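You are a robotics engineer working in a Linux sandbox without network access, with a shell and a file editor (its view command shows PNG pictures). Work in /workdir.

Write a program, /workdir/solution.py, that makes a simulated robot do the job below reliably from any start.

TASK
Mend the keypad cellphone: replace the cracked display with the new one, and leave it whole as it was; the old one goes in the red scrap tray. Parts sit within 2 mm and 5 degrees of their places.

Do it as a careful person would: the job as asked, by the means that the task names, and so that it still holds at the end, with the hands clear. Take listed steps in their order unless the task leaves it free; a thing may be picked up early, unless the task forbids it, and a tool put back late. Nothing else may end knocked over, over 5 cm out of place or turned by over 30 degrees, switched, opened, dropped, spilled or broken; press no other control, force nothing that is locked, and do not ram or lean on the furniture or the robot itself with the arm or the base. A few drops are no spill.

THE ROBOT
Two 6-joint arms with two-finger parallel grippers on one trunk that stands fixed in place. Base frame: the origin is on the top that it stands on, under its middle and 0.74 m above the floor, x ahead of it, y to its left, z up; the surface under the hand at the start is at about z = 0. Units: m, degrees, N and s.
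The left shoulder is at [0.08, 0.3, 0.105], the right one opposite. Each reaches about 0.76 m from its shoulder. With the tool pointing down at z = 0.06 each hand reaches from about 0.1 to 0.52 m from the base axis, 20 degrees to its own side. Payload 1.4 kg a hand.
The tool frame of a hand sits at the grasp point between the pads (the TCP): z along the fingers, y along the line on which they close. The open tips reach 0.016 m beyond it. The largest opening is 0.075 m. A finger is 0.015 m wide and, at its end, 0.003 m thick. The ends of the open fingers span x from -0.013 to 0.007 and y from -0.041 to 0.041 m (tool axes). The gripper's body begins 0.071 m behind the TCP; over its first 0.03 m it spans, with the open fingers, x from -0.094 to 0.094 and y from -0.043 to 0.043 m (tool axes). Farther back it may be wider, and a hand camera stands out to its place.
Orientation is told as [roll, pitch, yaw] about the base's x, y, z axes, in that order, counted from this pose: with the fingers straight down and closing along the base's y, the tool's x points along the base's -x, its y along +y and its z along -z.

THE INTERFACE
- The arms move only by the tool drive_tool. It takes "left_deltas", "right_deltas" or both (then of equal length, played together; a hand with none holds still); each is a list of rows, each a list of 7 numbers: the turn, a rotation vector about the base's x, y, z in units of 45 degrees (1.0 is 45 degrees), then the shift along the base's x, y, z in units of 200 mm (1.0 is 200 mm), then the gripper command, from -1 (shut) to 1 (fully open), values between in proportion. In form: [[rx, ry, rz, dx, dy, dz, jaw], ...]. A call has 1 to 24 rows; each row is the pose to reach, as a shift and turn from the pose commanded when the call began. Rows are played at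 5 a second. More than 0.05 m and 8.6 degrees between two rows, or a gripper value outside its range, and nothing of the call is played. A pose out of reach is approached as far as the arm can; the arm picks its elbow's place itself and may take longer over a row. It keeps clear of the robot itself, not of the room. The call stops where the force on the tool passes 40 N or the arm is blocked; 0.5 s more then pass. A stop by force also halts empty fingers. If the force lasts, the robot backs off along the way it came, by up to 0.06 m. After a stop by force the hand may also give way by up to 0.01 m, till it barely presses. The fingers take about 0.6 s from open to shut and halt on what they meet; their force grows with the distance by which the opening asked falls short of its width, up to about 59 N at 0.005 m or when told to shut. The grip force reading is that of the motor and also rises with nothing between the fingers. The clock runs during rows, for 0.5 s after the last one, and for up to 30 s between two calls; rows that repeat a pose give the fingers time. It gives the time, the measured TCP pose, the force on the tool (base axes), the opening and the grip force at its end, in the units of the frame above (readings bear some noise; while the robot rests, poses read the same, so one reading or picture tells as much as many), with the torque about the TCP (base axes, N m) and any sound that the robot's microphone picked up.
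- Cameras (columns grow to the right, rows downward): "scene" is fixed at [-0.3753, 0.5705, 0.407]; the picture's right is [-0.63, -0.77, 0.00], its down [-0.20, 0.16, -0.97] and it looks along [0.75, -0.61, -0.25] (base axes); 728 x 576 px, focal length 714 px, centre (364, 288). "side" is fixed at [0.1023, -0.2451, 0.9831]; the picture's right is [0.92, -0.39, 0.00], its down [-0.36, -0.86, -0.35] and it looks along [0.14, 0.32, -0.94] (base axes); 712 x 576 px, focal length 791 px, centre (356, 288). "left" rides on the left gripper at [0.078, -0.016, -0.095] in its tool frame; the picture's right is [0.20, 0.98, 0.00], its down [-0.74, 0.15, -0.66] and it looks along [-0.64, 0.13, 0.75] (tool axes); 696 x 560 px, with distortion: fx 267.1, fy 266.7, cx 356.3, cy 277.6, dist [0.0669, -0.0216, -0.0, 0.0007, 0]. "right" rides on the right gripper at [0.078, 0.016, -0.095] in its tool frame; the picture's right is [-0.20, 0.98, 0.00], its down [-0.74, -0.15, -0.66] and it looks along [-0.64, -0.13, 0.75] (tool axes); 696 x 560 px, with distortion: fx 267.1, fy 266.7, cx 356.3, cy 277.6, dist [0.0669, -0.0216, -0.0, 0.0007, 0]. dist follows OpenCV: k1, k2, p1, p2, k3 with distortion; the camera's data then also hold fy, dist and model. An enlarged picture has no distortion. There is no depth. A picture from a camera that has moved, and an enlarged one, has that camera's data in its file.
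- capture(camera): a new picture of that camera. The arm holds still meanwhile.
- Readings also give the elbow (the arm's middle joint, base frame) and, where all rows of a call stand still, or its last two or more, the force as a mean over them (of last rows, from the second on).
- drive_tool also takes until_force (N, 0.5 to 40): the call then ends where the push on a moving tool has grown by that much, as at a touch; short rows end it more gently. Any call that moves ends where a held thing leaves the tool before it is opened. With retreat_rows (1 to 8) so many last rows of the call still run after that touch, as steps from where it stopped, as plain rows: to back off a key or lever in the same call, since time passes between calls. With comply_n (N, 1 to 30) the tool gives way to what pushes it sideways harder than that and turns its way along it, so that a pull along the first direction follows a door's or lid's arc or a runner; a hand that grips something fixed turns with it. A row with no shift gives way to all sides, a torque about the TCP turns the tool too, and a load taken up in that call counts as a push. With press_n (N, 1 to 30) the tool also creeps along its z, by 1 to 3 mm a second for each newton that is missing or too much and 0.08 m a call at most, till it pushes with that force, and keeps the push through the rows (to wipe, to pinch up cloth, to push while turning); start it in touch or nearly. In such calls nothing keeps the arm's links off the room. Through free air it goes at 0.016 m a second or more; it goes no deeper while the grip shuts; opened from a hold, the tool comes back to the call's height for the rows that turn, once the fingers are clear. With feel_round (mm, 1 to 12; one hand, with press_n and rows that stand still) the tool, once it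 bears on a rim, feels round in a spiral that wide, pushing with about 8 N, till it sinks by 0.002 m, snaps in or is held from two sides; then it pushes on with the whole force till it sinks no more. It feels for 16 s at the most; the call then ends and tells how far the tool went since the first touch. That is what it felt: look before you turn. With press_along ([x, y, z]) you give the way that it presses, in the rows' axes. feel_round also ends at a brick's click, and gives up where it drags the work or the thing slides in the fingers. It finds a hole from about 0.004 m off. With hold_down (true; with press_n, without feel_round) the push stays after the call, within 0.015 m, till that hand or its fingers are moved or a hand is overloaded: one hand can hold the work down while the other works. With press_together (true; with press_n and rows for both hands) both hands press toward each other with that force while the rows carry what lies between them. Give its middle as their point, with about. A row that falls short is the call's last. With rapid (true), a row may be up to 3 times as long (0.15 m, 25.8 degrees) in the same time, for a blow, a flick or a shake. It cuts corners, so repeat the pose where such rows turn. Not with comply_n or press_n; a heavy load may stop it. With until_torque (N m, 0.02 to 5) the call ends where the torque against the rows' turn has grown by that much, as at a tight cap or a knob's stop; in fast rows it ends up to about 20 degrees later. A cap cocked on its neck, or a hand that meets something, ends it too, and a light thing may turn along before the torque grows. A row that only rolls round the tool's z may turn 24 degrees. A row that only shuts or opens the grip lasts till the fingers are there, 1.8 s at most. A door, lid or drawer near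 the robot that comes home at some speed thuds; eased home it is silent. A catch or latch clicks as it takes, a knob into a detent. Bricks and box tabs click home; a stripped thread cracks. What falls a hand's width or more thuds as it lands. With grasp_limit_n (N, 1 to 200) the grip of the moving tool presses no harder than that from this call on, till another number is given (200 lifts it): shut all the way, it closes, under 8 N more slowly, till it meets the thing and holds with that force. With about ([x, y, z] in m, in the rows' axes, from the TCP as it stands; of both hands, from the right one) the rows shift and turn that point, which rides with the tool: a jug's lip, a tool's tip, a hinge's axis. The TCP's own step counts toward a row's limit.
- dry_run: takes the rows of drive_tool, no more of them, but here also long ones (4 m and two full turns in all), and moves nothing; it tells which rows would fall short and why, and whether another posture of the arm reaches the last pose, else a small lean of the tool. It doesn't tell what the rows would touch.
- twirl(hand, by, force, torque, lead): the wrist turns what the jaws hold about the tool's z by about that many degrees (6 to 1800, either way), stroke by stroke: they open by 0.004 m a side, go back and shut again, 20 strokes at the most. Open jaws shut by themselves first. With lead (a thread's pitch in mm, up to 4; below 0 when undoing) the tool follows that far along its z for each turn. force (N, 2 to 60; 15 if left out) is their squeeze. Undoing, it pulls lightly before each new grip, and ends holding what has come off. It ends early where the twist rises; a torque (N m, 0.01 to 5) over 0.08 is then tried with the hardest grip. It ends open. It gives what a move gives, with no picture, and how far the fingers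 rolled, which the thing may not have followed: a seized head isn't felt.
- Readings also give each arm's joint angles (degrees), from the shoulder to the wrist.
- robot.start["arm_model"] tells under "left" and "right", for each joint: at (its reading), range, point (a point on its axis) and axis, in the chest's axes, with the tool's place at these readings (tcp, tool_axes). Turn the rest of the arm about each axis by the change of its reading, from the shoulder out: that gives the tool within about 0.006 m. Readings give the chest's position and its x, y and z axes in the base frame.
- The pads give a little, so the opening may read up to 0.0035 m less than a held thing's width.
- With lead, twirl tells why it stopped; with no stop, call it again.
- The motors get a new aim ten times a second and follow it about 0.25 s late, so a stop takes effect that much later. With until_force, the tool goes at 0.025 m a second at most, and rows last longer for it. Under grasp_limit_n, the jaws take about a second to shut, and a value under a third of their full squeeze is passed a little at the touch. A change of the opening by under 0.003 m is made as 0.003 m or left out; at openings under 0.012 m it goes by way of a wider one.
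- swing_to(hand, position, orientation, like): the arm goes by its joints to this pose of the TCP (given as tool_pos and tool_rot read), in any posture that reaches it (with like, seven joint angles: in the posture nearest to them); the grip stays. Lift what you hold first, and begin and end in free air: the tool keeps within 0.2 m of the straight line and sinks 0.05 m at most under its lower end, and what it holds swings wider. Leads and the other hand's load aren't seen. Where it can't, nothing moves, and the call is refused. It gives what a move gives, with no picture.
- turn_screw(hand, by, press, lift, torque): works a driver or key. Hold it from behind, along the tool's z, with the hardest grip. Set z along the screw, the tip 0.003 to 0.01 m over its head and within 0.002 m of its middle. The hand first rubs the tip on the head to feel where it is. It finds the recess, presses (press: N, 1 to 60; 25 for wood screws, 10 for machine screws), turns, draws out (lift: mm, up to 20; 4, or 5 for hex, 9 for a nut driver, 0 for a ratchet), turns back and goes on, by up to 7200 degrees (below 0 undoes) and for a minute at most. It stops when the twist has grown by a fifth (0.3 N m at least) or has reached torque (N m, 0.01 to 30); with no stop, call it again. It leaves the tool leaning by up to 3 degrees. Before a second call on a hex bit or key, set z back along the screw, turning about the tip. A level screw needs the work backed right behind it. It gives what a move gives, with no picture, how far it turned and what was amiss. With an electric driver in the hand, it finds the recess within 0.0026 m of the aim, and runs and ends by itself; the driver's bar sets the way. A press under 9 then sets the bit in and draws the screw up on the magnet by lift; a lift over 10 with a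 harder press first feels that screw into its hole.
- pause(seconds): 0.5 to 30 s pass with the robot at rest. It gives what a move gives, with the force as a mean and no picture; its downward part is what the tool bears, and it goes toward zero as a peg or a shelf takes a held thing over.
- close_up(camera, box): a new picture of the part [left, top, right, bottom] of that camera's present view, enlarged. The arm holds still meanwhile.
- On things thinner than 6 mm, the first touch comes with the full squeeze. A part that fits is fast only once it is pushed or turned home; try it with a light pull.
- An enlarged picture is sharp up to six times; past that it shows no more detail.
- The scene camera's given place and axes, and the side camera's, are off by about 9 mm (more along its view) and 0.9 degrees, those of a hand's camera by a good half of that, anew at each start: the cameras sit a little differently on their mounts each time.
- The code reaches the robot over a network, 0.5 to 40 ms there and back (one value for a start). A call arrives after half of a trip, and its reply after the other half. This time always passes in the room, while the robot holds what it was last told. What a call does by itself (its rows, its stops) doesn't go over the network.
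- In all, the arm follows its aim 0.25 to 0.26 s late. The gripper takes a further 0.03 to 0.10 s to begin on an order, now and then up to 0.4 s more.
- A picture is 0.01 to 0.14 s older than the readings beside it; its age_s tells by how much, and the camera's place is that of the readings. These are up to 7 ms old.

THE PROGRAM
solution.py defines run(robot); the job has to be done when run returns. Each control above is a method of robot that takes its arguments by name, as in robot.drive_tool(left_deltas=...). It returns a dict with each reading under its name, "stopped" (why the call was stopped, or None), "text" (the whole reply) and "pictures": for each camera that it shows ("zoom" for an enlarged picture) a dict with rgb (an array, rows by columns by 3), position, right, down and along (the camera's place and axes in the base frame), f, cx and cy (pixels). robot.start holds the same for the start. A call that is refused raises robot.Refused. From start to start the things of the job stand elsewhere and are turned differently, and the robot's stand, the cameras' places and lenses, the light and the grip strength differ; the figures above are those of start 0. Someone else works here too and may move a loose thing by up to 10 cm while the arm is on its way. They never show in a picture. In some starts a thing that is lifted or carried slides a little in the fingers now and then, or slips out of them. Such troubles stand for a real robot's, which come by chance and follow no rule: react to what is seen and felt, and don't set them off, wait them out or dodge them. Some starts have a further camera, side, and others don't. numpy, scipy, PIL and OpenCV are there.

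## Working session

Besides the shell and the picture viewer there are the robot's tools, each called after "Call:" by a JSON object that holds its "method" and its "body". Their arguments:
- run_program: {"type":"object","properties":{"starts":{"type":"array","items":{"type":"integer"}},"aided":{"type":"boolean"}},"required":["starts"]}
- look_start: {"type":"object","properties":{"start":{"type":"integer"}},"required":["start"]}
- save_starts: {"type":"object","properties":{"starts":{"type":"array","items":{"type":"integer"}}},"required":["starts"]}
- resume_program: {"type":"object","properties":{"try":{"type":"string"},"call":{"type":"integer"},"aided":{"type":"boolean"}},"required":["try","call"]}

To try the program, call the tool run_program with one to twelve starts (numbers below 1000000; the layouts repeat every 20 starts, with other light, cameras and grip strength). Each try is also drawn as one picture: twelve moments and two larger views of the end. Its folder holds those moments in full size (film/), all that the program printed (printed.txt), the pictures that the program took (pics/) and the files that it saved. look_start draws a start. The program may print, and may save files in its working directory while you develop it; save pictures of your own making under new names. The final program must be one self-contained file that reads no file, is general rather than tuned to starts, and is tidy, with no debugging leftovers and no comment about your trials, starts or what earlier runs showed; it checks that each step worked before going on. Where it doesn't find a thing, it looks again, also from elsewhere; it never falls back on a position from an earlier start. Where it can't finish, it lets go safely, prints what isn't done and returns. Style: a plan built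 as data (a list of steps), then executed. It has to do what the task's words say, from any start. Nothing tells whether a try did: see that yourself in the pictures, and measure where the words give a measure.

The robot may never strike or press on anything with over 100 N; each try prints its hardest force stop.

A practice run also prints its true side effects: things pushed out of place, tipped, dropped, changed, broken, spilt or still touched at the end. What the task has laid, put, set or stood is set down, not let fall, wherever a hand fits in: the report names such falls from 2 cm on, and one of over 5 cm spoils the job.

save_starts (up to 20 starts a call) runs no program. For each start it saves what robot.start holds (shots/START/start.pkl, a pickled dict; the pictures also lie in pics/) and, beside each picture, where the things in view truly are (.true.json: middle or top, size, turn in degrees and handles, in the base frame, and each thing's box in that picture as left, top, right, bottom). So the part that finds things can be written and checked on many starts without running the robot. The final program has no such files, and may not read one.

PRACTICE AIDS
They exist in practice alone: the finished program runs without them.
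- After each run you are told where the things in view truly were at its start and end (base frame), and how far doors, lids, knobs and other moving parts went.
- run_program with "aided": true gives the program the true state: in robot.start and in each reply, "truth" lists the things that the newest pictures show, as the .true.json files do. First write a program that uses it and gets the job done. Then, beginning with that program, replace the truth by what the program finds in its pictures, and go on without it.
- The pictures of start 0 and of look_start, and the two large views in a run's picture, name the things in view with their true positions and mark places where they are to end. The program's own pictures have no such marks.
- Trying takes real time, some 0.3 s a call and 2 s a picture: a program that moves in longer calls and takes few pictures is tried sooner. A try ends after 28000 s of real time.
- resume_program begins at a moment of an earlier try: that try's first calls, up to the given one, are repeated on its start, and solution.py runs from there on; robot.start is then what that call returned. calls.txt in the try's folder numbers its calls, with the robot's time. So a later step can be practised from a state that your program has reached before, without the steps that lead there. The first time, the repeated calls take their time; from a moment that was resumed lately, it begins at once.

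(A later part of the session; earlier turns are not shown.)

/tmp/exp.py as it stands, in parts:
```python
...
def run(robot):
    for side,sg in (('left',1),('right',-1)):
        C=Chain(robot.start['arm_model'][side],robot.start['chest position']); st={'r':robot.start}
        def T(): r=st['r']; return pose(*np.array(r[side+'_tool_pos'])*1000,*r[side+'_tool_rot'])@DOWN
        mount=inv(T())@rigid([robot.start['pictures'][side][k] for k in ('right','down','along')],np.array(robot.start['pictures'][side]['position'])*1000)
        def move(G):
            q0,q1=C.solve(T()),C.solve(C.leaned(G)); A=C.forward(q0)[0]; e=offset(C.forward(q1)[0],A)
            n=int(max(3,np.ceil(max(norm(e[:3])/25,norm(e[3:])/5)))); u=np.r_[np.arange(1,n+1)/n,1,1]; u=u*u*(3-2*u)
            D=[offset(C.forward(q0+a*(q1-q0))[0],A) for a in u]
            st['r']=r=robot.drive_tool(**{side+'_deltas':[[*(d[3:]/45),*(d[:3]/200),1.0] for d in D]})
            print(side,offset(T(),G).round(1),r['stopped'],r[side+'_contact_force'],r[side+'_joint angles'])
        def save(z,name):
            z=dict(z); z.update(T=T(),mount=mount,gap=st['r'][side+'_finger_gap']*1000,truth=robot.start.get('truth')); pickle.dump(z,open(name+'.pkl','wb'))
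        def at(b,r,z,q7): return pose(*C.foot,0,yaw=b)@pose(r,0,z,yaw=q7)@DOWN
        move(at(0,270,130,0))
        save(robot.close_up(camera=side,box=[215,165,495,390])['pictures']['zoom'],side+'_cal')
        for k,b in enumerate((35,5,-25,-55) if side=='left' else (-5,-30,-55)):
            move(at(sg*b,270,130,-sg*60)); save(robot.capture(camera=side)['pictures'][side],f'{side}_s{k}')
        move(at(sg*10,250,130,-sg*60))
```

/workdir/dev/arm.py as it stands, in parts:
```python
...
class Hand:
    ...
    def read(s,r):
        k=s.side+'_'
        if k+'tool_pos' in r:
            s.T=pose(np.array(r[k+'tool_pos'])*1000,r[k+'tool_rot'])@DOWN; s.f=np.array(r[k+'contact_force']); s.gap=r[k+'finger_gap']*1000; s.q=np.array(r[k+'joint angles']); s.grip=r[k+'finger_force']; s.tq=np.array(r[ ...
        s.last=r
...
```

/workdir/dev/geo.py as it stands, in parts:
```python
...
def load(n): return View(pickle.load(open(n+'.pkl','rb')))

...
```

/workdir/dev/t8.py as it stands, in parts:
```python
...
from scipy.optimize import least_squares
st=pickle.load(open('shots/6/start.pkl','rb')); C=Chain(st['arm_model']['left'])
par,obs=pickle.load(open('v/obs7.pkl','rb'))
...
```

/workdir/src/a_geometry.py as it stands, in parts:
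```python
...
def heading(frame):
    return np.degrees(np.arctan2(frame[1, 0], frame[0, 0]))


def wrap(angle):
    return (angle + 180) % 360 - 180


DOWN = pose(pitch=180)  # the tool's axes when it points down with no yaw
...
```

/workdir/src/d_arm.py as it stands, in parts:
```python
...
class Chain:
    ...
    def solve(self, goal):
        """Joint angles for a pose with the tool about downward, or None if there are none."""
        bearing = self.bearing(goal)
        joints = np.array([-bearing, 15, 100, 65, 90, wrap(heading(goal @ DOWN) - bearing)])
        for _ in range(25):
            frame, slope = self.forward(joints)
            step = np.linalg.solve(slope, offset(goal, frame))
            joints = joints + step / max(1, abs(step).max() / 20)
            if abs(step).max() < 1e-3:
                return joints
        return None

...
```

Call:
{"method": "run_program", "body": {"starts": [0,1,2,3,4,7,9,10,11,12,14,16], "aided": true}}

```text
start 0: the program crashed; ended at 20 s after 15 calls; force stops 0; side effects: none; picture: runs/010_start0/film.png
truly, at the start (base frame, m): new display middle [0.192, 0.005, 0.014], turned -107.0 degrees; grey chassis middle [0.305, 0.11, 0.031], turned -90.0 degrees; red back cover middle [0.305, 0.11, 0.035], turned -90.0 degrees; scrap top [0.365, -0.12, 0.004], turned -90.0 degrees; ribbed parts rest middle [0.3, 0.335, 0.006], turned -90.0 degrees; leaflet middle [0.567, 0.212, 0.133], turned -77.0 degrees; red scrap tray middle [0.365, -0.12, 0.013], turned -90.0 degrees; spare part rest middle [0.192, 0.005, 0.006], turned -107.0 degrees
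truly, at the end (base frame, m): new display middle [0.192, 0.005, 0.014], turned -107.0 degrees; grey chassis middle [0.305, 0.11, 0.031], turned -90.0 degrees; red back cover middle [0.305, 0.11, 0.035], turned -90.0 degrees; scrap top [0.365, -0.12, 0.004], turned -90.0 degrees; ribbed parts rest middle [0.3, 0.335, 0.006], turned -90.0 degrees; red scrap tray middle [0.365, -0.12, 0.013], turned -90.0 degrees; leaflet middle [0.567, 0.212, 0.133], turned -77.0 degrees; spare part rest middle [0.192, 0.005, 0.006], turned -107.0 degrees
left [-0.2 -0.9 -0.4 -0.5  0.2  0.4] None [2.9, -0.6, 1.0] [-0.2, 9.3, 0.0, 93.5, 77.4, 89.5, 0.3]
left [ 0.1  0.5 -0.2  0.1  0.   0.3] None [2.8, 1.3, 0.7] [-27.6, 4.9, 0.0, 98.4, 76.6, 90.2, -52.3]
left [-1.  -0.9  0.4 -0.4 -0.3 -0.2] None [2.6, -0.4, 0.5] [2.4, 4.3, 0.0, 98.8, 76.6, 89.6, -52.7]
left [-0.1  0.4  0.1 -0.1 -0.1 -0.1] None [-2.4, 0.8, -1.6] [32.3, 4.6, 0.0, 98.7, 76.5, 90.0, -52.7]
left [-0.1 -1.1  0.1 -0.1  0.  -0.1] None [-0.8, 0.3, -0.1] [62.5, 5.0, 0.0, 98.3, 76.7, 89.9, -52.6]
left [ 0.9  3.3 -0.1  0.9  0.1 -0.7] None [2.2, 0.9, 0.1] [-2.1, 0.7, 0.0, 102.9, 76.5, 90.9, -52.8]
right [-0.8  0.7 -0.9  0.3  0.6 -0.4] None [3.9, 0.5, 1.9] [-0.1, 9.4, 0.0, 93.5, 77.6, 89.7, 0.3]
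right [ 0.8 -0.8  1.   0.5 -0.3 -0.2] None [-3.3, -0.9, -2.0] [12.0, 4.5, 0.0, 98.4, 76.6, 89.6, -52.8]
Traceback (most recent call last):
  File "solution.py", line 158, in run
    move(at(sg*b,270,130,-sg*60)); save(robot.capture(camera=side)['pictures'][side],f'{side}_s{k}')
    ~~~~^^^^^^^^^^^^^^^^^^^^^^^^^
  File "solution.py", line 147, in move
    q0,q1=C.solve(T()),C.solve(C.leaned(G)); A=C.forward(q0)[0]; e=offset(C.forward(q1)[0],A)
                               ~~~~~~~~^^^
  File "solution.py", line 137, in leaned
    raise Trouble("a place is out of the arm's reach")
<run_path>.Trouble: a place is out of the arm's reach

start 1: the program crashed; ended at 20 s after 15 calls; force stops 0; side effects: none; picture: runs/010_start1/film.png
truly, at the start (base frame, m): new display middle [0.132, 0.017, 0.014], turned -120.0 degrees; grey chassis middle [0.255, 0.21, 0.031], turned -90.0 degrees; red back cover middle [0.255, 0.21, 0.035], turned -90.0 degrees; scrap top [0.315, -0.02, 0.004], turned -90.0 degrees; leaflet middle [0.528, 0.156, 0.133], turned -80.0 degrees; ribbed parts rest middle [0.25, 0.435, 0.006], turned -90.0 degrees; red scrap tray middle [0.315, -0.02, 0.013], turned -90.0 degrees; spare part rest middle [0.132, 0.017, 0.006], turned -120.0 degrees
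truly, at the end (base frame, m): new display middle [0.132, 0.017, 0.014], turned -120.0 degrees; grey chassis middle [0.255, 0.21, 0.031], turned -90.0 degrees; red back cover middle [0.255, 0.21, 0.035], turned -90.0 degrees; scrap top [0.315, -0.02, 0.004], turned -90.0 degrees; ribbed parts rest middle [0.25, 0.435, 0.006], turned -90.0 degrees; red scrap tray middle [0.315, -0.02, 0.013], turned -90.0 degrees; leaflet middle [0.528, 0.156, 0.133], turned -80.0 degrees; spare part rest middle [0.132, 0.017, 0.006], turned -120.0 degrees
left [-0.5 -1.8 -0.9 -0.4  0.3  0.5] None [2.7, -0.6, 1.1] [0.1, 9.3, 0.0, 93.7, 77.3, 89.6, 0.5]
left [ 0.7 -0.3  0.8 -0.1 -0.  -0.1] None [3.2, 0.1, 1.9] [-27.5, 5.0, 0.0, 98.0, 77.0, 89.9, -52.6]
left [-1.2  0.4 -0.4 -0.2 -0.1 -0.2] None [2.5, 0.0, 2.0] [2.3, 4.5, 0.0, 98.9, 76.6, 89.9, -52.8]
left [-0.1  0.9  0.3  0.  -0.3 -0.4] None [-1.9, 2.4, -0.2] [32.4, 4.5, 0.0, 98.7, 76.6, 90.1, -53.0]
left [ 1.3  1.   0.7 -0.3 -0.1 -0.3] None [-0.1, 1.6, -1.1] [62.1, 4.5, 0.0, 98.6, 76.6, 90.0, -53.1]
left [ 0.6  0.2 -0.8  0.3  0.3 -0. ] None [3.7, -0.8, 0.7] [-1.9, 0.9, 0.0, 102.8, 76.6, 90.3, -51.8]
right [-1.3  2.6 -0.5  0.4  0.6 -0.3] None [3.5, 0.0, 0.6] [0.2, 9.4, 0.0, 93.5, 77.7, 89.6, 0.5]
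right [ 0.3 -1.9 -0.3  0.5 -0.   0. ] None [1.0, -0.9, -0.3] [11.8, 4.7, 0.0, 98.5, 76.6, 89.5, -53.3]
Traceback (most recent call last):
  File "solution.py", line 158, in run
    move(at(sg*b,270,130,-sg*60)); save(robot.capture(camera=side)['pictures'][side],f'{side}_s{k}')
    ~~~~^^^^^^^^^^^^^^^^^^^^^^^^^
  File "solution.py", line 147, in move
    q0,q1=C.solve(T()),C.solve(C.leaned(G)); A=C.forward(q0)[0]; e=offset(C.forward(q1)[0],A)
                               ~~~~~~~~^^^
  File "solution.py", line 137, in leaned
    raise Trouble("a place is out of the arm's reach")
<run_path>.Trouble: a place is out of the arm's reach

start 2: the program crashed; ended at 20 s after 15 calls; force stops 0; side effects: none; picture: runs/010_start2/film.png
truly, at the start (base frame, m): new display middle [0.167, -0.149, 0.014], turned -127.0 degrees; grey chassis middle [0.355, 0.01, 0.031], turned -90.0 degrees; red back cover middle [0.355, 0.01, 0.035], turned -90.0 degrees; scrap top [0.415, -0.22, 0.004], turned -90.0 degrees; red scrap tray middle [0.415, -0.22, 0.013], turned -90.0 degrees; ribbed parts rest middle [0.35, 0.235, 0.006], turned -90.0 degrees; leaflet middle [0.579, 0.1, 0.133], turned -91.0 degrees; spare part rest middle [0.167, -0.149, 0.006], turned -127.0 degrees
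truly, at the end (base frame, m): new display middle [0.167, -0.149, 0.014], turned -127.0 degrees; grey chassis middle [0.355, 0.01, 0.031], turned -90.0 degrees; red back cover middle [0.355, 0.01, 0.035], turned -90.0 degrees; scrap top [0.415, -0.22, 0.004], turned -90.0 degrees; red scrap tray middle [0.415, -0.22, 0.013], turned -90.0 degrees; ribbed parts rest middle [0.35, 0.235, 0.006], turned -90.0 degrees; spare part rest middle [0.167, -0.149, 0.006], turned -127.0 degrees; leaflet middle [0.579, 0.1, 0.133], turned -91.0 degrees
left [-0.6 -1.9 -1.  -0.4  0.4  0.4] None [3.9, -0.1, 1.2] [0.1, 9.3, 0.0, 93.6, 77.4, 89.6, 0.5]
left [ 1.3  0.9  0.7  0.3 -0.1  0.2] None [1.9, 1.1, 1.2] [-27.5, 5.0, 0.0, 98.1, 76.7, 90.2, -52.3]
left [-0.9  2.5  0.7 -0.4 -0.3 -0.9] None [-3.1, 1.4, -2.2] [1.8, 4.3, 0.0, 98.8, 76.7, 89.6, -54.2]
left [-0.5 -1.7 -0.4 -0.2  0.2  0.1] None [-2.5, 2.0, -2.2] [32.6, 5.1, 0.0, 98.2, 76.7, 89.7, -52.3]
left [ 0.3 -0.  -0.2 -0.1 -0.2 -0.1] None [-1.9, 3.1, -1.7] [62.4, 4.7, 0.0, 98.6, 76.5, 90.1, -52.6]
left [ 1.5  1.2 -0.5  0.5  0.   0.4] None [1.7, 0.0, 0.3] [-2.0, 0.9, 0.0, 102.8, 76.3, 90.5, -51.5]
right [-2.3  0.3  0.1  0.2  0.3 -0.5] None [2.5, 0.2, 0.2] [-0.1, 9.0, 0.0, 93.8, 77.6, 89.8, 0.4]
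right [ 1.1  0.3 -0.4  0.1  0.3 -0.2] None [3.9, 0.5, 1.8] [12.3, 5.4, 0.0, 97.9, 76.9, 89.8, -52.5]
Traceback (most recent call last):
  File "solution.py", line 158, in run
    move(at(sg*b,270,130,-sg*60)); save(robot.capture(camera=side)['pictures'][side],f'{side}_s{k}')
    ~~~~^^^^^^^^^^^^^^^^^^^^^^^^^
  File "solution.py", line 147, in move
    q0,q1=C.solve(T()),C.solve(C.leaned(G)); A=C.forward(q0)[0]; e=offset(C.forward(q1)[0],A)
                               ~~~~~~~~^^^
  File "solution.py", line 137, in leaned
    raise Trouble("a place is out of the arm's reach")
<run_path>.Trouble: a place is out of the arm's reach

start 3: the program crashed; ended at 22 s after 17 calls; force stops 0; side effects: none; picture: runs/010_start3/film.png
truly, at the start (base frame, m): new display middle [0.175, 0.039, 0.014], turned -109.0 degrees; grey chassis middle [0.355, 0.16, 0.031], turned -90.0 degrees; red back cover middle [0.355, 0.16, 0.035], turned -90.0 degrees; scrap top [0.415, -0.07, 0.004], turned -90.0 degrees; ribbed parts rest middle [0.35, 0.385, 0.006], turned -90.0 degrees; red scrap tray middle [0.415, -0.07, 0.013], turned -90.0 degrees; leaflet middle [0.627, 0.099, 0.133], turned -101.0 degrees; spare part rest middle [0.175, 0.039, 0.006], turned -109.0 degrees
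truly, at the end (base frame, m): new display middle [0.175, 0.039, 0.014], turned -109.0 degrees; grey chassis middle [0.355, 0.16, 0.031], turned -90.0 degrees; red back cover middle [0.355, 0.16, 0.035], turned -90.0 degrees; scrap top [0.415, -0.07, 0.004], turned -90.0 degrees; ribbed parts rest middle [0.35, 0.385, 0.006], turned -90.0 degrees; red scrap tray middle [0.415, -0.07, 0.013], turned -90.0 degrees; spare part rest middle [0.175, 0.039, 0.006], turned -109.0 degrees; leaflet middle [0.627, 0.099, 0.133], turned -101.0 degrees
left [-0.5 -1.4  0.3 -0.4  0.3  0.5] None [-0.1, 0.1, -1.2] [0.0, 9.2, 0.0, 93.5, 77.6, 89.6, 0.5]
left [-1.3  1.6 -0.1  0.3 -0.  -0.1] None [4.2, 0.2, 1.2] [-27.8, 4.6, 0.0, 98.7, 76.5, 90.2, -52.8]
left [ 1.  -0.6 -0.5 -0.5 -0.2 -0.7] None [-0.1, 0.0, 0.3] [2.4, 4.8, 0.0, 98.5, 76.5, 89.6, -53.2]
left [ 0.1  0.5 -0.4 -0.2  0.1  0.1] None [0.8, -1.3, -0.2] [32.2, 4.8, 0.0, 98.6, 76.6, 89.8, -52.7]
left [ 0.  -1.4  1.2 -0.3 -0.3 -0.2] None [1.3, -1.8, 0.5] [62.7, 4.8, 0.0, 98.1, 76.7, 90.1, -52.5]
left [ 0.8  2.1 -1.4  0.7  0.6  0.7] None [1.6, -0.6, 0.7] [-2.0, 1.3, 0.0, 102.7, 76.6, 90.7, -51.3]
right [-0.8  0.5  0.2  0.2  0.3 -0.7] None [3.6, 0.4, 1.0] [-0.2, 9.2, 0.0, 93.4, 77.6, 89.7, 0.5]
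right [-0.6  0.2 -1.   0.3  0.1  0.3] None [0.8, -0.5, -0.5] [12.3, 4.7, 0.0, 98.8, 76.5, 89.7, -53.0]
right [-0.9  0.9  0.7  0.4 -0.2  0.9] None [-1.9, -2.4, -2.0] [37.6, 4.3, 0.0, 98.8, 76.6, 89.8, -53.3]
Traceback (most recent call last):
  File "solution.py", line 158, in run
    move(at(sg*b,270,130,-sg*60)); save(robot.capture(camera=side)['pictures'][side],f'{side}_s{k}')
    ~~~~^^^^^^^^^^^^^^^^^^^^^^^^^
  File "solution.py", line 147, in move
    q0,q1=C.solve(T()),C.solve(C.leaned(G)); A=C.forward(q0)[0]; e=offset(C.forward(q1)[0],A)
                               ~~~~~~~~^^^
  File "solution.py", line 137, in leaned
    raise Trouble("a place is out of the arm's reach")
<run_path>.Trouble: a place is out of the arm's reach

start 4: the program crashed; ended at 22 s after 17 calls; force stops 0; side effects: none; picture: runs/010_start4/film.png
truly, at the start (base frame, m): new display middle [0.124, 0.001, 0.014], turned -91.0 degrees; grey chassis middle [0.255, 0.11, 0.031], turned -90.0 degrees; red back cover middle [0.255, 0.11, 0.035], turned -90.0 degrees; scrap top [0.315, -0.12, 0.004], turned -90.0 degrees; leaflet middle [0.543, 0.197, 0.133], turned -92.0 degrees; ribbed parts rest middle [0.25, 0.335, 0.006], turned -90.0 degrees; red scrap tray middle [0.315, -0.12, 0.013], turned -90.0 degrees; spare part rest middle [0.124, 0.001, 0.006], turned -91.0 degrees
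truly, at the end (base frame, m): new display middle [0.124, 0.001, 0.014], turned -91.0 degrees; grey chassis middle [0.255, 0.11, 0.031], turned -90.0 degrees; red back cover middle [0.255, 0.11, 0.035], turned -90.0 degrees; scrap top [0.315, -0.12, 0.004], turned -90.0 degrees; red scrap tray middle [0.315, -0.12, 0.013], turned -90.0 degrees; ribbed parts rest middle [0.25, 0.335, 0.006], turned -90.0 degrees; spare part rest middle [0.124, 0.001, 0.006], turned -91.0 degrees; leaflet middle [0.543, 0.197, 0.133], turned -92.0 degrees
left [-2.  -2.4 -0.4 -0.5  0.4  0.4] None [1.2, 0.0, 0.8] [0.1, 9.1, 0.0, 93.8, 77.5, 89.5, 0.5]
left [-0.5  1.1  1.3  0.1 -0.3  0. ] None [3.0, 0.1, 0.8] [-27.8, 4.6, 0.0, 98.4, 76.8, 90.0, -52.8]
left [ 0.4 -0.1 -0.8 -0.3 -0.1 -0.4] None [-2.9, 0.3, -1.9] [2.3, 4.7, 0.0, 98.6, 76.5, 89.7, -53.1]
left [ 1.7  1.4  0.2 -0.2 -0.3 -0.3] None [0.2, 0.2, -0.2] [32.1, 4.6, 0.0, 98.5, 76.5, 90.0, -53.2]
left [ 0.7 -0.   0.3 -0.2 -0.1 -0.2] None [-0.2, 0.0, 0.0] [62.4, 4.7, 0.0, 98.5, 76.6, 90.0, -52.8]
left [ 0.9  1.  -0.1  0.7  0.4 -0. ] None [2.4, -0.1, 0.9] [-1.8, 1.0, 0.0, 102.6, 76.7, 90.7, -51.7]
right [-0.6  1.9 -0.6  0.4  0.5 -0.3] None [3.4, -0.2, 0.8] [0.1, 9.4, 0.0, 93.5, 77.6, 89.6, 0.4]
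right [-0.7 -0.4 -0.1  0.5 -0.  -0.3] None [1.0, -0.1, 0.0] [12.1, 4.5, 0.0, 98.7, 76.7, 89.5, -52.6]
right [ 0.7 -0.8  2.   0.5 -0.3  0.9] None [-1.3, -0.9, -0.2] [37.2, 4.2, 0.0, 98.6, 76.6, 89.8, -53.8]
Traceback (most recent call last):
  File "solution.py", line 158, in run
    move(at(sg*b,270,130,-sg*60)); save(robot.capture(camera=side)['pictures'][side],f'{side}_s{k}')
    ~~~~^^^^^^^^^^^^^^^^^^^^^^^^^
  File "solution.py", line 147, in move
    q0,q1=C.solve(T()),C.solve(C.leaned(G)); A=C.forward(q0)[0]; e=offset(C.forward(q1)[0],A)
                               ~~~~~~~~^^^
  File "solution.py", line 137, in leaned
    raise Trouble("a place is out of the arm's reach")
<run_path>.Trouble: a place is out of the arm's reach

start 7: the program crashed; ended at 19 s after 15 calls; force stops 0; side effects: none; picture: runs/010_start7/film.png
truly, at the start (base frame, m): new display middle [0.203, -0.103, 0.014], turned -60.0 degrees; grey chassis middle [0.355, 0.06, 0.031], turned -90.0 degrees; red back cover middle [0.355, 0.06, 0.035], turned -90.0 degrees; scrap top [0.415, -0.17, 0.004], turned -90.0 degrees; ribbed parts rest middle [0.35, 0.285, 0.006], turned -90.0 degrees; red scrap tray middle [0.415, -0.17, 0.013], turned -90.0 degrees; spare part rest middle [0.203, -0.103, 0.006], turned -60.0 degrees; leaflet middle [0.648, 0.113, 0.133], turned -92.0 degrees
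truly, at the end (base frame, m): new display middle [0.203, -0.103, 0.014], turned -60.0 degrees; grey chassis middle [0.355, 0.06, 0.031], turned -90.0 degrees; red back cover middle [0.355, 0.06, 0.035], turned -90.0 degrees; scrap top [0.415, -0.17, 0.004], turned -90.0 degrees; ribbed parts rest middle [0.35, 0.285, 0.006], turned -90.0 degrees; red scrap tray middle [0.415, -0.17, 0.013], turned -90.0 degrees; spare part rest middle [0.203, -0.103, 0.006], turned -60.0 degrees; leaflet middle [0.648, 0.113, 0.133], turned -92.0 degrees
left [-0.6 -1.8  0.1 -0.5  0.4  0.4] None [4.2, -1.1, 1.7] [0.0, 9.3, 0.0, 93.5, 77.6, 89.5, 0.3]
left [-0.5  1.2 -0.8  0.1 -0.2  0.2] None [0.2, 0.4, -0.9] [-27.8, 4.7, 0.0, 98.7, 76.4, 90.0, -52.7]
left [ 1.7 -1.3  0.6 -0.5 -0.6 -0.2] None [1.0, -0.5, 0.4] [2.4, 4.7, 0.0, 98.3, 76.4, 89.5, -52.8]
left [-1.5  0.6 -0.7 -0.   0.1 -0.2] None [-2.0, 1.5, -1.5] [32.6, 4.5, 0.0, 98.9, 76.6, 90.0, -52.7]
left [-0.1  0.5  0.7 -0.2 -0.1  0.1] None [-0.6, 0.6, 0.8] [62.4, 4.6, 0.0, 98.5, 76.7, 90.0, -52.5]
left [ 2.4  1.6 -0.3  0.9  0.5 -0.8] None [2.5, -0.4, 0.8] [-1.7, 1.3, 0.0, 102.4, 76.7, 90.9, -52.5]
right [-1.4  0.8 -0.3  0.4  0.6 -0.3] None [3.9, 0.7, 1.5] [-0.1, 9.3, 0.0, 93.5, 77.7, 89.6, 0.2]
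right [-0.1 -1.1  0.3  0.5 -0.3 -0.2] None [3.1, -0.3, 0.4] [11.9, 4.5, 0.0, 98.7, 76.5, 89.6, -52.8]
Traceback (most recent call last):
  File "solution.py", line 158, in run
    move(at(sg*b,270,130,-sg*60)); save(robot.capture(camera=side)['pictures'][side],f'{side}_s{k}')
    ~~~~^^^^^^^^^^^^^^^^^^^^^^^^^
  File "solution.py", line 147, in move
    q0,q1=C.solve(T()),C.solve(C.leaned(G)); A=C.forward(q0)[0]; e=offset(C.forward(q1)[0],A)
                               ~~~~~~~~^^^
  File "solution.py", line 137, in leaned
    raise Trouble("a place is out of the arm's reach")
<run_path>.Trouble: a place is out of the arm's reach

start 9: the program crashed; ended at 20 s after 15 calls; force stops 0; side effects: none; picture: runs/010_start9/film.png
truly, at the start (base frame, m): new display middle [0.191, 0.083, 0.014], turned -65.0 degrees; grey chassis middle [0.355, 0.21, 0.031], turned -90.0 degrees; red back cover middle [0.355, 0.21, 0.035], turned -90.0 degrees; scrap top [0.415, -0.02, 0.004], turned -90.0 degrees; ribbed parts rest middle [0.35, 0.435, 0.006], turned -90.0 degrees; leaflet middle [0.641, 0.19, 0.133], turned -87.0 degrees; red scrap tray middle [0.415, -0.02, 0.013], turned -90.0 degrees; spare part rest middle [0.191, 0.083, 0.006], turned -65.0 degrees
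truly, at the end (base frame, m): new display middle [0.191, 0.083, 0.014], turned -65.0 degrees; grey chassis middle [0.355, 0.21, 0.031], turned -90.0 degrees; red back cover middle [0.355, 0.21, 0.035], turned -90.0 degrees; scrap top [0.415, -0.02, 0.004], turned -90.0 degrees; ribbed parts rest middle [0.35, 0.435, 0.006], turned -90.0 degrees; red scrap tray middle [0.415, -0.02, 0.013], turned -90.0 degrees; spare part rest middle [0.191, 0.083, 0.006], turned -65.0 degrees; leaflet middle [0.641, 0.19, 0.133], turned -87.0 degrees
left [ 0.3 -0.7 -0.6 -0.3  0.3  0.4] None [3.1, -0.3, 1.0] [-0.1, 9.5, 0.0, 93.4, 77.5, 89.7, 0.3]
left [-1.6 -0.4  1.7 -0.2  0.1  0.1] None [3.8, 1.1, 2.1] [-27.7, 4.6, 0.0, 98.3, 77.2, 89.9, -52.6]
left [-0.7 -0.  -3.  -0.3 -0.1 -0.1] None [-0.5, 0.4, -0.5] [2.3, 4.6, 0.0, 99.3, 76.0, 89.7, -52.8]
left [ 3.1  0.8 -0.4 -0.2 -0.6  0. ] None [1.5, -1.1, 0.2] [32.0, 4.8, 0.0, 98.5, 76.1, 90.1, -52.9]
left [-1.7 -0.8  1.8 -0.  -0.1 -0.6] None [1.7, -2.8, 1.5] [62.9, 4.7, 0.0, 98.1, 77.1, 90.1, -52.7]
left [ 2.1  2.  -0.9  0.3  0.5 -0.3] None [1.2, -0.1, -0.3] [-2.2, 1.5, 0.0, 102.3, 76.8, 90.4, -52.5]
right [-2.3  0.8 -0.5  0.5  0.4 -0.6] None [3.8, 0.7, 1.3] [-0.2, 9.0, 0.0, 93.9, 77.5, 89.5, 0.4]
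right [ 0.7 -1.1  0.5  0.5 -0.1 -0.1] None [3.0, -0.2, 0.7] [11.9, 4.8, 0.0, 98.2, 76.8, 89.5, -53.0]
Traceback (most recent call last):
  File "solution.py", line 158, in run
    move(at(sg*b,270,130,-sg*60)); save(robot.capture(camera=side)['pictures'][side],f'{side}_s{k}')
    ~~~~^^^^^^^^^^^^^^^^^^^^^^^^^
  File "solution.py", line 147, in move
    q0,q1=C.solve(T()),C.solve(C.leaned(G)); A=C.forward(q0)[0]; e=offset(C.forward(q1)[0],A)
                               ~~~~~~~~^^^
  File "solution.py", line 137, in leaned
    raise Trouble("a place is out of the arm's reach")
<run_path>.Trouble: a place is out of the arm's reach

start 10: the program crashed; ended at 20 s after 15 calls; force stops 0; side effects: none; picture: runs/010_start10/film.png
truly, at the start (base frame, m): new display middle [0.184, -0.141, 0.014], turned -119.0 degrees; grey chassis middle [0.305, 0.06, 0.031], turned -90.0 degrees; red back cover middle [0.305, 0.06, 0.035], turned -90.0 degrees; scrap top [0.365, -0.17, 0.004], turned -90.0 degrees; ribbed parts rest middle [0.3, 0.285, 0.006], turned -90.0 degrees; red scrap tray middle [0.365, -0.17, 0.013], turned -90.0 degrees; leaflet middle [0.558, 0.136, 0.133], turned -91.0 degrees; spare part rest middle [0.184, -0.141, 0.006], turned -119.0 degrees
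truly, at the end (base frame, m): new display middle [0.184, -0.141, 0.014], turned -119.0 degrees; grey chassis middle [0.305, 0.06, 0.031], turned -90.0 degrees; red back cover middle [0.305, 0.06, 0.035], turned -90.0 degrees; scrap top [0.365, -0.17, 0.004], turned -90.0 degrees; ribbed parts rest middle [0.3, 0.285, 0.006], turned -90.0 degrees; red scrap tray middle [0.365, -0.17, 0.013], turned -90.0 degrees; spare part rest middle [0.184, -0.141, 0.006], turned -119.0 degrees; leaflet middle [0.558, 0.136, 0.133], turned -91.0 degrees
left [-2.  -1.6 -1.2 -0.4  0.5  0.3] None [3.8, -1.0, 0.7] [0.1, 9.1, 0.0, 94.0, 77.4, 89.6, 0.4]
left [ 1.6  0.3  0.7 -0.  -0.1  0.3] None [2.9, 0.6, 1.3] [-27.6, 5.2, 0.0, 97.9, 76.9, 89.9, -52.3]
left [-0.1  0.9 -0.4 -0.3 -0.1 -0.1] None [2.6, -0.3, 1.1] [2.1, 4.7, 0.0, 98.6, 76.6, 89.7, -53.0]
left [-0.3  0.9 -0.3 -0.4  0.2 -0.1] None [2.6, -2.2, 1.6] [32.1, 4.6, 0.0, 98.7, 76.6, 89.6, -53.0]
left [-0.8 -1.4  2.  -0.3 -0.2 -0.5] None [-0.6, 1.0, -2.1] [62.8, 4.7, 0.0, 98.1, 76.8, 90.0, -52.8]
left [ 0.2 -0.3 -1.6  0.8  0.5 -0.5] None [2.8, 0.0, 1.4] [-1.5, 0.9, 0.0, 103.1, 76.5, 90.8, -52.0]
right [-1.4  0.   0.1  0.3  0.3 -0.6] None [4.0, 0.1, 1.2] [-0.3, 9.1, 0.0, 93.7, 77.6, 89.7, 0.3]
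right [-0.2  0.3 -1.2  0.4 -0.1 -0.1] None [2.9, 0.9, 1.0] [12.2, 4.7, 0.0, 98.8, 76.4, 89.6, -52.6]
Traceback (most recent call last):
  File "solution.py", line 158, in run
    move(at(sg*b,270,130,-sg*60)); save(robot.capture(camera=side)['pictures'][side],f'{side}_s{k}')
    ~~~~^^^^^^^^^^^^^^^^^^^^^^^^^
  File "solution.py", line 147, in move
    q0,q1=C.solve(T()),C.solve(C.leaned(G)); A=C.forward(q0)[0]; e=offset(C.forward(q1)[0],A)
                               ~~~~~~~~^^^
  File "solution.py", line 137, in leaned
    raise Trouble("a place is out of the arm's reach")
<run_path>.Trouble: a place is out of the arm's reach

start 11: the program crashed; ended at 20 s after 15 calls; force stops 0; side effects: none; picture: runs/010_start11/film.png
truly, at the start (base frame, m): new display middle [0.285, -0.15, 0.014], turned -76.0 degrees; grey chassis middle [0.355, 0.01, 0.031], turned -90.0 degrees; red back cover middle [0.355, 0.01, 0.035], turned -90.0 degrees; scrap top [0.415, -0.22, 0.004], turned -90.0 degrees; red scrap tray middle [0.415, -0.22, 0.013], turned -90.0 degrees; ribbed parts rest middle [0.35, 0.235, 0.006], turned -90.0 degrees; spare part rest middle [0.285, -0.15, 0.006], turned -76.0 degrees; leaflet middle [0.606, 0.131, 0.133], turned -98.0 degrees
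truly, at the end (base frame, m): new display middle [0.285, -0.15, 0.014], turned -76.0 degrees; grey chassis middle [0.355, 0.01, 0.031], turned -90.0 degrees; red back cover middle [0.355, 0.01, 0.035], turned -90.0 degrees; scrap top [0.415, -0.22, 0.004], turned -90.0 degrees; red scrap tray middle [0.415, -0.22, 0.013], turned -90.0 degrees; ribbed parts rest middle [0.35, 0.235, 0.006], turned -90.0 degrees; spare part rest middle [0.285, -0.15, 0.006], turned -76.0 degrees; leaflet middle [0.606, 0.131, 0.133], turned -98.0 degrees
left [-1.  -1.3 -0.7 -0.4  0.4  0.5] None [3.8, -0.5, 1.1] [0.0, 9.2, 0.0, 93.7, 77.4, 89.6, 0.5]
left [-0.8  0.8  0.7  0.1 -0.4  0.4] None [2.6, 1.8, 1.8] [-27.8, 4.5, 0.0, 98.6, 76.5, 89.9, -52.5]
left [ 1.4  0.2  1.2 -0.2 -0.5 -0.8] None [-0.5, 1.0, 0.7] [2.4, 4.6, 0.0, 98.3, 76.6, 89.9, -53.4]
left [ 1.4 -0.9  0.5 -0.2  0.2 -0.6] None [-2.2, 1.3, -2.2] [32.3, 5.2, 0.0, 97.9, 77.0, 89.7, -53.2]
left [-3.   1.2 -0.8  0.4 -0.2  0.2] None [-0.4, 1.4, -0.1] [63.0, 4.6, 0.0, 98.9, 76.8, 90.3, -51.7]
left [ 1.4  0.7 -0.4  0.2  0.1  0.6] None [1.0, -0.5, -0.2] [-2.1, 1.0, 0.0, 102.6, 76.5, 90.2, -51.5]
right [-1.6  2.5 -0.2  0.4  0.6 -0.3] None [2.8, 0.4, 2.0] [0.2, 9.3, 0.0, 93.5, 77.8, 89.6, 0.5]
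right [ 0.4 -2.2 -0.7  0.5 -0.  -0.2] None [1.9, 0.6, -0.1] [11.6, 4.7, 0.0, 98.6, 76.5, 89.4, -53.2]
Traceback (most recent call last):
  File "solution.py", line 158, in run
    move(at(sg*b,270,130,-sg*60)); save(robot.capture(camera=side)['pictures'][side],f'{side}_s{k}')
    ~~~~^^^^^^^^^^^^^^^^^^^^^^^^^
  File "solution.py", line 147, in move
    q0,q1=C.solve(T()),C.solve(C.leaned(G)); A=C.forward(q0)[0]; e=offset(C.forward(q1)[0],A)
                               ~~~~~~~~^^^
  File "solution.py", line 137, in leaned
    raise Trouble("a place is out of the arm's reach")
<run_path>.Trouble: a place is out of the arm's reach

start 12: the program crashed; ended at 22 s after 17 calls; force stops 0; side effects: none; picture: runs/010_start12/film.png
truly, at the start (base frame, m): new display middle [0.134, -0.021, 0.014], turned -54.0 degrees; grey chassis middle [0.255, 0.06, 0.031], turned -90.0 degrees; red back cover middle [0.255, 0.06, 0.035], turned -90.0 degrees; scrap top [0.315, -0.17, 0.004], turned -90.0 degrees; red scrap tray middle [0.315, -0.17, 0.013], turned -90.0 degrees; ribbed parts rest middle [0.25, 0.285, 0.006], turned -90.0 degrees; leaflet middle [0.488, 0.045, 0.133], turned -92.0 degrees; spare part rest middle [0.134, -0.021, 0.006], turned -54.0 degrees
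truly, at the end (base frame, m): new display middle [0.134, -0.021, 0.014], turned -54.0 degrees; grey chassis middle [0.255, 0.06, 0.031], turned -90.0 degrees; red back cover middle [0.255, 0.06, 0.035], turned -90.0 degrees; scrap top [0.315, -0.17, 0.004], turned -90.0 degrees; red scrap tray middle [0.315, -0.17, 0.013], turned -90.0 degrees; ribbed parts rest middle [0.25, 0.285, 0.006], turned -90.0 degrees; spare part rest middle [0.134, -0.021, 0.006], turned -54.0 degrees; leaflet middle [0.488, 0.045, 0.133], turned -92.0 degrees
left [-0.5 -2.4 -1.6 -0.5  0.4  0.4] None [3.9, 0.0, 0.7] [0.1, 9.3, 0.0, 93.8, 77.3, 89.5, 0.6]
left [-1.1  1.3  1.1  0.1 -0.3  0.1] None [2.9, 1.5, 1.4] [-27.9, 4.5, 0.0, 98.5, 76.7, 90.0, -52.8]
left [ 0.3  0.8 -0.  -0.4 -0.1 -0.2] None [0.8, 0.2, 0.2] [2.1, 4.7, 0.0, 98.5, 76.7, 89.6, -53.1]
left [ 0.4  0.   0.7 -0.1 -0.2 -0.6] None [3.1, -2.2, 1.7] [32.4, 4.6, 0.0, 98.5, 76.7, 90.0, -53.2]
left [-0.4 -0.9 -0.3  0.1  0.  -0.1] None [1.8, -2.2, 0.7] [62.6, 5.1, 0.0, 98.3, 76.8, 90.0, -52.5]
left [ 0.8  2.   0.5  0.9  0.2 -0.2] None [1.9, 0.2, 0.8] [-1.9, 0.8, 0.0, 102.7, 76.7, 90.8, -52.2]
right [-0.7  1.6 -0.3  0.2  0.4 -0.3] None [4.0, 0.6, 1.1] [0.1, 9.3, 0.0, 93.5, 77.6, 89.8, 0.5]
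right [-0.9 -1.6 -0.7  0.3 -0.  -0.3] None [1.7, -0.3, -0.4] [12.0, 4.5, 0.0, 98.8, 76.6, 89.7, -52.7]
right [ 0.2  0.1  0.6  0.4 -0.2  0.2] None [2.0, 1.2, 0.7] [37.4, 4.5, 0.0, 98.6, 76.6, 89.8, -52.9]
Traceback (most recent call last):
  File "solution.py", line 158, in run
    move(at(sg*b,270,130,-sg*60)); save(robot.capture(camera=side)['pictures'][side],f'{side}_s{k}')
    ~~~~^^^^^^^^^^^^^^^^^^^^^^^^^
  File "solution.py", line 147, in move
    q0,q1=C.solve(T()),C.solve(C.leaned(G)); A=C.forward(q0)[0]; e=offset(C.forward(q1)[0],A)
                               ~~~~~~~~^^^
  File "solution.py", line 137, in leaned
    raise Trouble("a place is out of the arm's reach")
<run_path>.Trouble: a place is out of the arm's reach

start 14: the program crashed; ended at 20 s after 15 calls; force stops 0; side effects: none; picture: runs/010_start14/film.png
truly, at the start (base frame, m): new display middle [0.232, -0.067, 0.014], turned -75.0 degrees; grey chassis middle [0.355, 0.11, 0.031], turned -90.0 degrees; red back cover middle [0.355, 0.11, 0.035], turned -90.0 degrees; scrap top [0.415, -0.12, 0.004], turned -90.0 degrees; ribbed parts rest middle [0.35, 0.335, 0.006], turned -90.0 degrees; red scrap tray middle [0.415, -0.12, 0.013], turned -90.0 degrees; spare part rest middle [0.232, -0.067, 0.006], turned -75.0 degrees; leaflet middle [0.634, 0.042, 0.133], turned -88.0 degrees
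truly, at the end (base frame, m): new display middle [0.232, -0.067, 0.014], turned -75.0 degrees; grey chassis middle [0.355, 0.11, 0.031], turned -90.0 degrees; red back cover middle [0.355, 0.11, 0.035], turned -90.0 degrees; scrap top [0.415, -0.12, 0.004], turned -90.0 degrees; ribbed parts rest middle [0.35, 0.335, 0.006], turned -90.0 degrees; red scrap tray middle [0.415, -0.12, 0.013], turned -90.0 degrees; spare part rest middle [0.232, -0.067, 0.006], turned -75.0 degrees; leaflet middle [0.634, 0.042, 0.133], turned -88.0 degrees
left [-1.  -1.6 -0.6 -0.5  0.4  0.5] None [3.8, -0.5, 2.1] [0.0, 9.3, 0.0, 93.6, 77.5, 89.5, 0.5]
left [ 0.2  0.2 -0.2  0.  -0.1 -0.2] None [3.4, 1.2, 0.5] [-27.6, 4.7, 0.0, 98.6, 76.6, 89.9, -52.8]
left [-0.1 -0.4 -0.5 -0.3 -0.1 -0. ] None [2.8, 0.9, 0.2] [2.4, 4.8, 0.0, 98.6, 76.6, 89.7, -52.6]
left [-0.2  0.3  0.8 -0.5 -0.   0.3] None [3.2, -0.7, 1.2] [32.1, 4.6, 0.0, 98.5, 76.7, 89.6, -52.5]
left [-0.6  0.8  0.2  0.  -0.1 -0.2] None [1.2, -1.1, 0.8] [62.5, 4.6, 0.0, 98.6, 76.8, 90.1, -52.7]
left [ 1.   2.1  0.6  0.9  0.1 -1.1] None [2.7, -0.5, 1.2] [-1.7, 0.6, 0.0, 102.8, 76.6, 91.0, -52.8]
right [-0.9  0.8 -0.3  0.3  0.2 -0.4] None [2.8, 0.0, 1.9] [-0.1, 9.1, 0.0, 93.7, 77.4, 89.7, 0.2]
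right [-0.3 -0.3 -0.4  0.2  0.2 -0.4] None [2.5, -0.2, 1.1] [12.1, 5.0, 0.0, 98.3, 76.9, 89.7, -52.5]
Traceback (most recent call last):
  File "solution.py", line 158, in run
    move(at(sg*b,270,130,-sg*60)); save(robot.capture(camera=side)['pictures'][side],f'{side}_s{k}')
    ~~~~^^^^^^^^^^^^^^^^^^^^^^^^^
  File "solution.py", line 147, in move
    q0,q1=C.solve(T()),C.solve(C.leaned(G)); A=C.forward(q0)[0]; e=offset(C.forward(q1)[0],A)
                               ~~~~~~~~^^^
  File "solution.py", line 137, in leaned
    raise Trouble("a place is out of the arm's reach")
<run_path>.Trouble: a place is out of the arm's reach

start 16: the program crashed; ended at 22 s after 17 calls; force stops 0; side effects: none; picture: runs/010_start16/film.png
truly, at the start (base frame, m): new display middle [0.121, -0.026, 0.014], turned -69.0 degrees; grey chassis middle [0.305, 0.06, 0.031], turned -90.0 degrees; red back cover middle [0.305, 0.06, 0.035], turned -90.0 degrees; scrap top [0.365, -0.17, 0.004], turned -90.0 degrees; ribbed parts rest middle [0.3, 0.285, 0.006], turned -90.0 degrees; red scrap tray middle [0.365, -0.17, 0.013], turned -90.0 degrees; leaflet middle [0.606, 0.095, 0.133], turned -86.0 degrees; spare part rest middle [0.121, -0.026, 0.006], turned -69.0 degrees
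truly, at the end (base frame, m): new display middle [0.121, -0.026, 0.014], turned -69.0 degrees; grey chassis middle [0.305, 0.06, 0.031], turned -90.0 degrees; red back cover middle [0.305, 0.06, 0.035], turned -90.0 degrees; scrap top [0.365, -0.17, 0.004], turned -90.0 degrees; red scrap tray middle [0.365, -0.17, 0.013], turned -90.0 degrees; ribbed parts rest middle [0.3, 0.285, 0.006], turned -90.0 degrees; spare part rest middle [0.121, -0.026, 0.006], turned -69.0 degrees; leaflet middle [0.606, 0.095, 0.133], turned -86.0 degrees
left [-2.5 -2.2  0.2 -0.3  0.5  0.3] None [3.6, 0.3, 2.1] [0.2, 9.1, 0.0, 93.7, 77.7, 89.7, 0.5]
left [ 1.6  3.4  1.3  0.2 -0.3  0.3] None [2.2, 1.6, 1.1] [-28.0, 5.2, 0.0, 97.7, 76.8, 90.0, -52.8]
left [-0.5 -2.8 -1.9 -0.7  0.1 -1.1] None [0.0, 0.8, -0.1] [2.7, 4.8, 0.0, 98.9, 76.5, 89.3, -53.4]
left [-0.9  1.   0.  -0.2 -0.2  0.3] None [-1.9, 1.2, -0.7] [32.3, 4.3, 0.0, 98.9, 76.4, 89.9, -52.4]
left [ 2.9 -1.6 -1.2 -0.  -0.1 -0.1] None [-0.7, 2.9, -2.1] [62.1, 5.4, 0.0, 98.1, 76.4, 90.1, -52.9]
left [ 1.8  2.9  1.5  0.8 -0.4  0.7] None [2.5, -0.1, 0.5] [-2.1, 0.7, 0.0, 102.5, 76.5, 90.8, -51.5]
right [-0.4  0.2  0.3  0.2  0.5 -0.6] None [3.0, 0.4, 0.8] [-0.2, 9.5, 0.0, 93.3, 77.8, 89.8, 0.4]
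right [-1.2 -0.3 -0.1  0.5 -0.1  0. ] None [3.3, 0.7, 1.3] [12.2, 4.4, 0.0, 98.9, 76.5, 89.6, -52.9]
right [ 1.   1.3 -1.2  0.4  0.2  1. ] None [-2.7, -2.6, -2.0] [37.4, 5.0, 0.0, 98.5, 76.5, 89.6, -53.6]
Traceback (most recent call last):
  File "solution.py", line 158, in run
    move(at(sg*b,270,130,-sg*60)); save(robot.capture(camera=side)['pictures'][side],f'{side}_s{k}')
    ~~~~^^^^^^^^^^^^^^^^^^^^^^^^^
  File "solution.py", line 147, in move
    q0,q1=C.solve(T()),C.solve(C.leaned(G)); A=C.forward(q0)[0]; e=offset(C.forward(q1)[0],A)
                               ~~~~~~~~^^^
  File "solution.py", line 137, in leaned
    raise Trouble("a place is out of the arm's reach")
<run_path>.Trouble: a place is out of the arm's reach
```

```bash
cd /workdir; ls runs; cat runs/*_start12/printed.txt
```

```text
002_start6
003_start6
004_start6
005_start6
006_start6
007_start6
008_start6
009_start6
010_start0
010_start1
010_start10
010_start11
010_start12
010_start14
010_start16
010_start2
010_start3
010_start4
010_start7
010_start9
left [-0.5 -2.4 -1.6 -0.5  0.4  0.4] None [3.9, 0.0, 0.7] [0.1, 9.3, 0.0, 93.8, 77.3, 89.5, 0.6]
left [-1.1  1.3  1.1  0.1 -0.3  0.1] None [2.9, 1.5, 1.4] [-27.9, 4.5, 0.0, 98.5, 76.7, 90.0, -52.8]
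left [ 0.3  0.8 -0.  -0.4 -0.1 -0.2] None [0.8, 0.2, 0.2] [2.1, 4.7, 0.0, 98.5, 76.7, 89.6, -53.1]
left [ 0.4  0.   0.7 -0.1 -0.2 -0.6] None [3.1, -2.2, 1.7] [32.4, 4.6, 0.0, 98.5, 76.7, 90.0, -53.2]
left [-0.4 -0.9 -0.3  0.1  0.  -0.1] None [1.8, -2.2, 0.7] [62.6, 5.1, 0.0, 98.3, 76.8, 90.0, -52.5]
left [ 0.8  2.   0.5  0.9  0.2 -0.2] None [1.9, 0.2, 0.8] [-1.9, 0.8, 0.0, 102.7, 76.7, 90.8, -52.2]
right [-0.7  1.6 -0.3  0.2  0.4 -0.3] None [4.0, 0.6, 1.1] [0.1, 9.3, 0.0, 93.5, 77.6, 89.8, 0.5]
right [-0.9 -1.6 -0.7  0.3 -0.  -0.3] None [1.7, -0.3, -0.4] [12.0, 4.5, 0.0, 98.8, 76.6, 89.7, -52.7]
right [ 0.2  0.1  0.6  0.4 -0.2  0.2] None [2.0, 1.2, 0.7] [37.4, 4.5, 0.0, 98.6, 76.6, 89.8, -52.9]
Traceback (most recent call last):
  File "solution.py", line 158, in run
    move(at(sg*b,270,130,-sg*60)); save(robot.capture(camera=side)['pictures'][side],f'{side}_s{k}')
    ~~~~^^^^^^^^^^^^^^^^^^^^^^^^^
  File "solution.py", line 147, in move
    q0,q1=C.solve(T()),C.solve(C.leaned(G)); A=C.forward(q0)[0]; e=offset(C.forward(q1)[0],A)
                               ~~~~~~~~^^^
  File "solution.py", line 137, in leaned
    raise Trouble("a place is out of the arm's reach")
<run_path>.Trouble: a place is out of the arm's reach
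```

```bash
cd /workdir; python3 - <<'EOF'
import pickle
s=pickle.load(open('shots/6/start.pkl','rb')); m=s['arm_model']['right']; print(m['axis'],m['range'],m['at'])
p='src/d_arm.py'; t=open(p).read()
t=t.replace("""        joints = np.array([-bearing, 15, 100, 65, 90, wrap(heading(goal @ DOWN) - bearing)])
""","""        joints = np.array([bearing, 15, 100, 65, 90, wrap(heading(goal @ DOWN) - bearing)])
        joints[[0, 5]] *= np.sign(self.axes[[0, 5], 2])
""")
open(p,'w').write(t)
EOF
sed -i "s/^            print(side,offset.*$//" /tmp/exp.py; cat src/a_geometry.py src/d_arm.py /tmp/exp.py > solution.py
```

```text
[[0.0, 0.0, 1.0], [-0.0039, 1.0, 0.0], [0.0, 0.0, 0.0], [-0.0039, 1.0, 0.0], [-0.0039, 1.0, 0.0], [-1.0, -0.0039, -0.0075], [0.0075, 0.0086, -0.9999]] [[-148.0, 173.0], [-88.0, 118.0], [0.0, 0.0], [2.0, 175.0], [-88.0, 88.0], [2.0, 178.0], [-118.0, 118.0]] [0.22, 24.85, 0.0, 72.83, 81.89, 89.51, 0.81]
```

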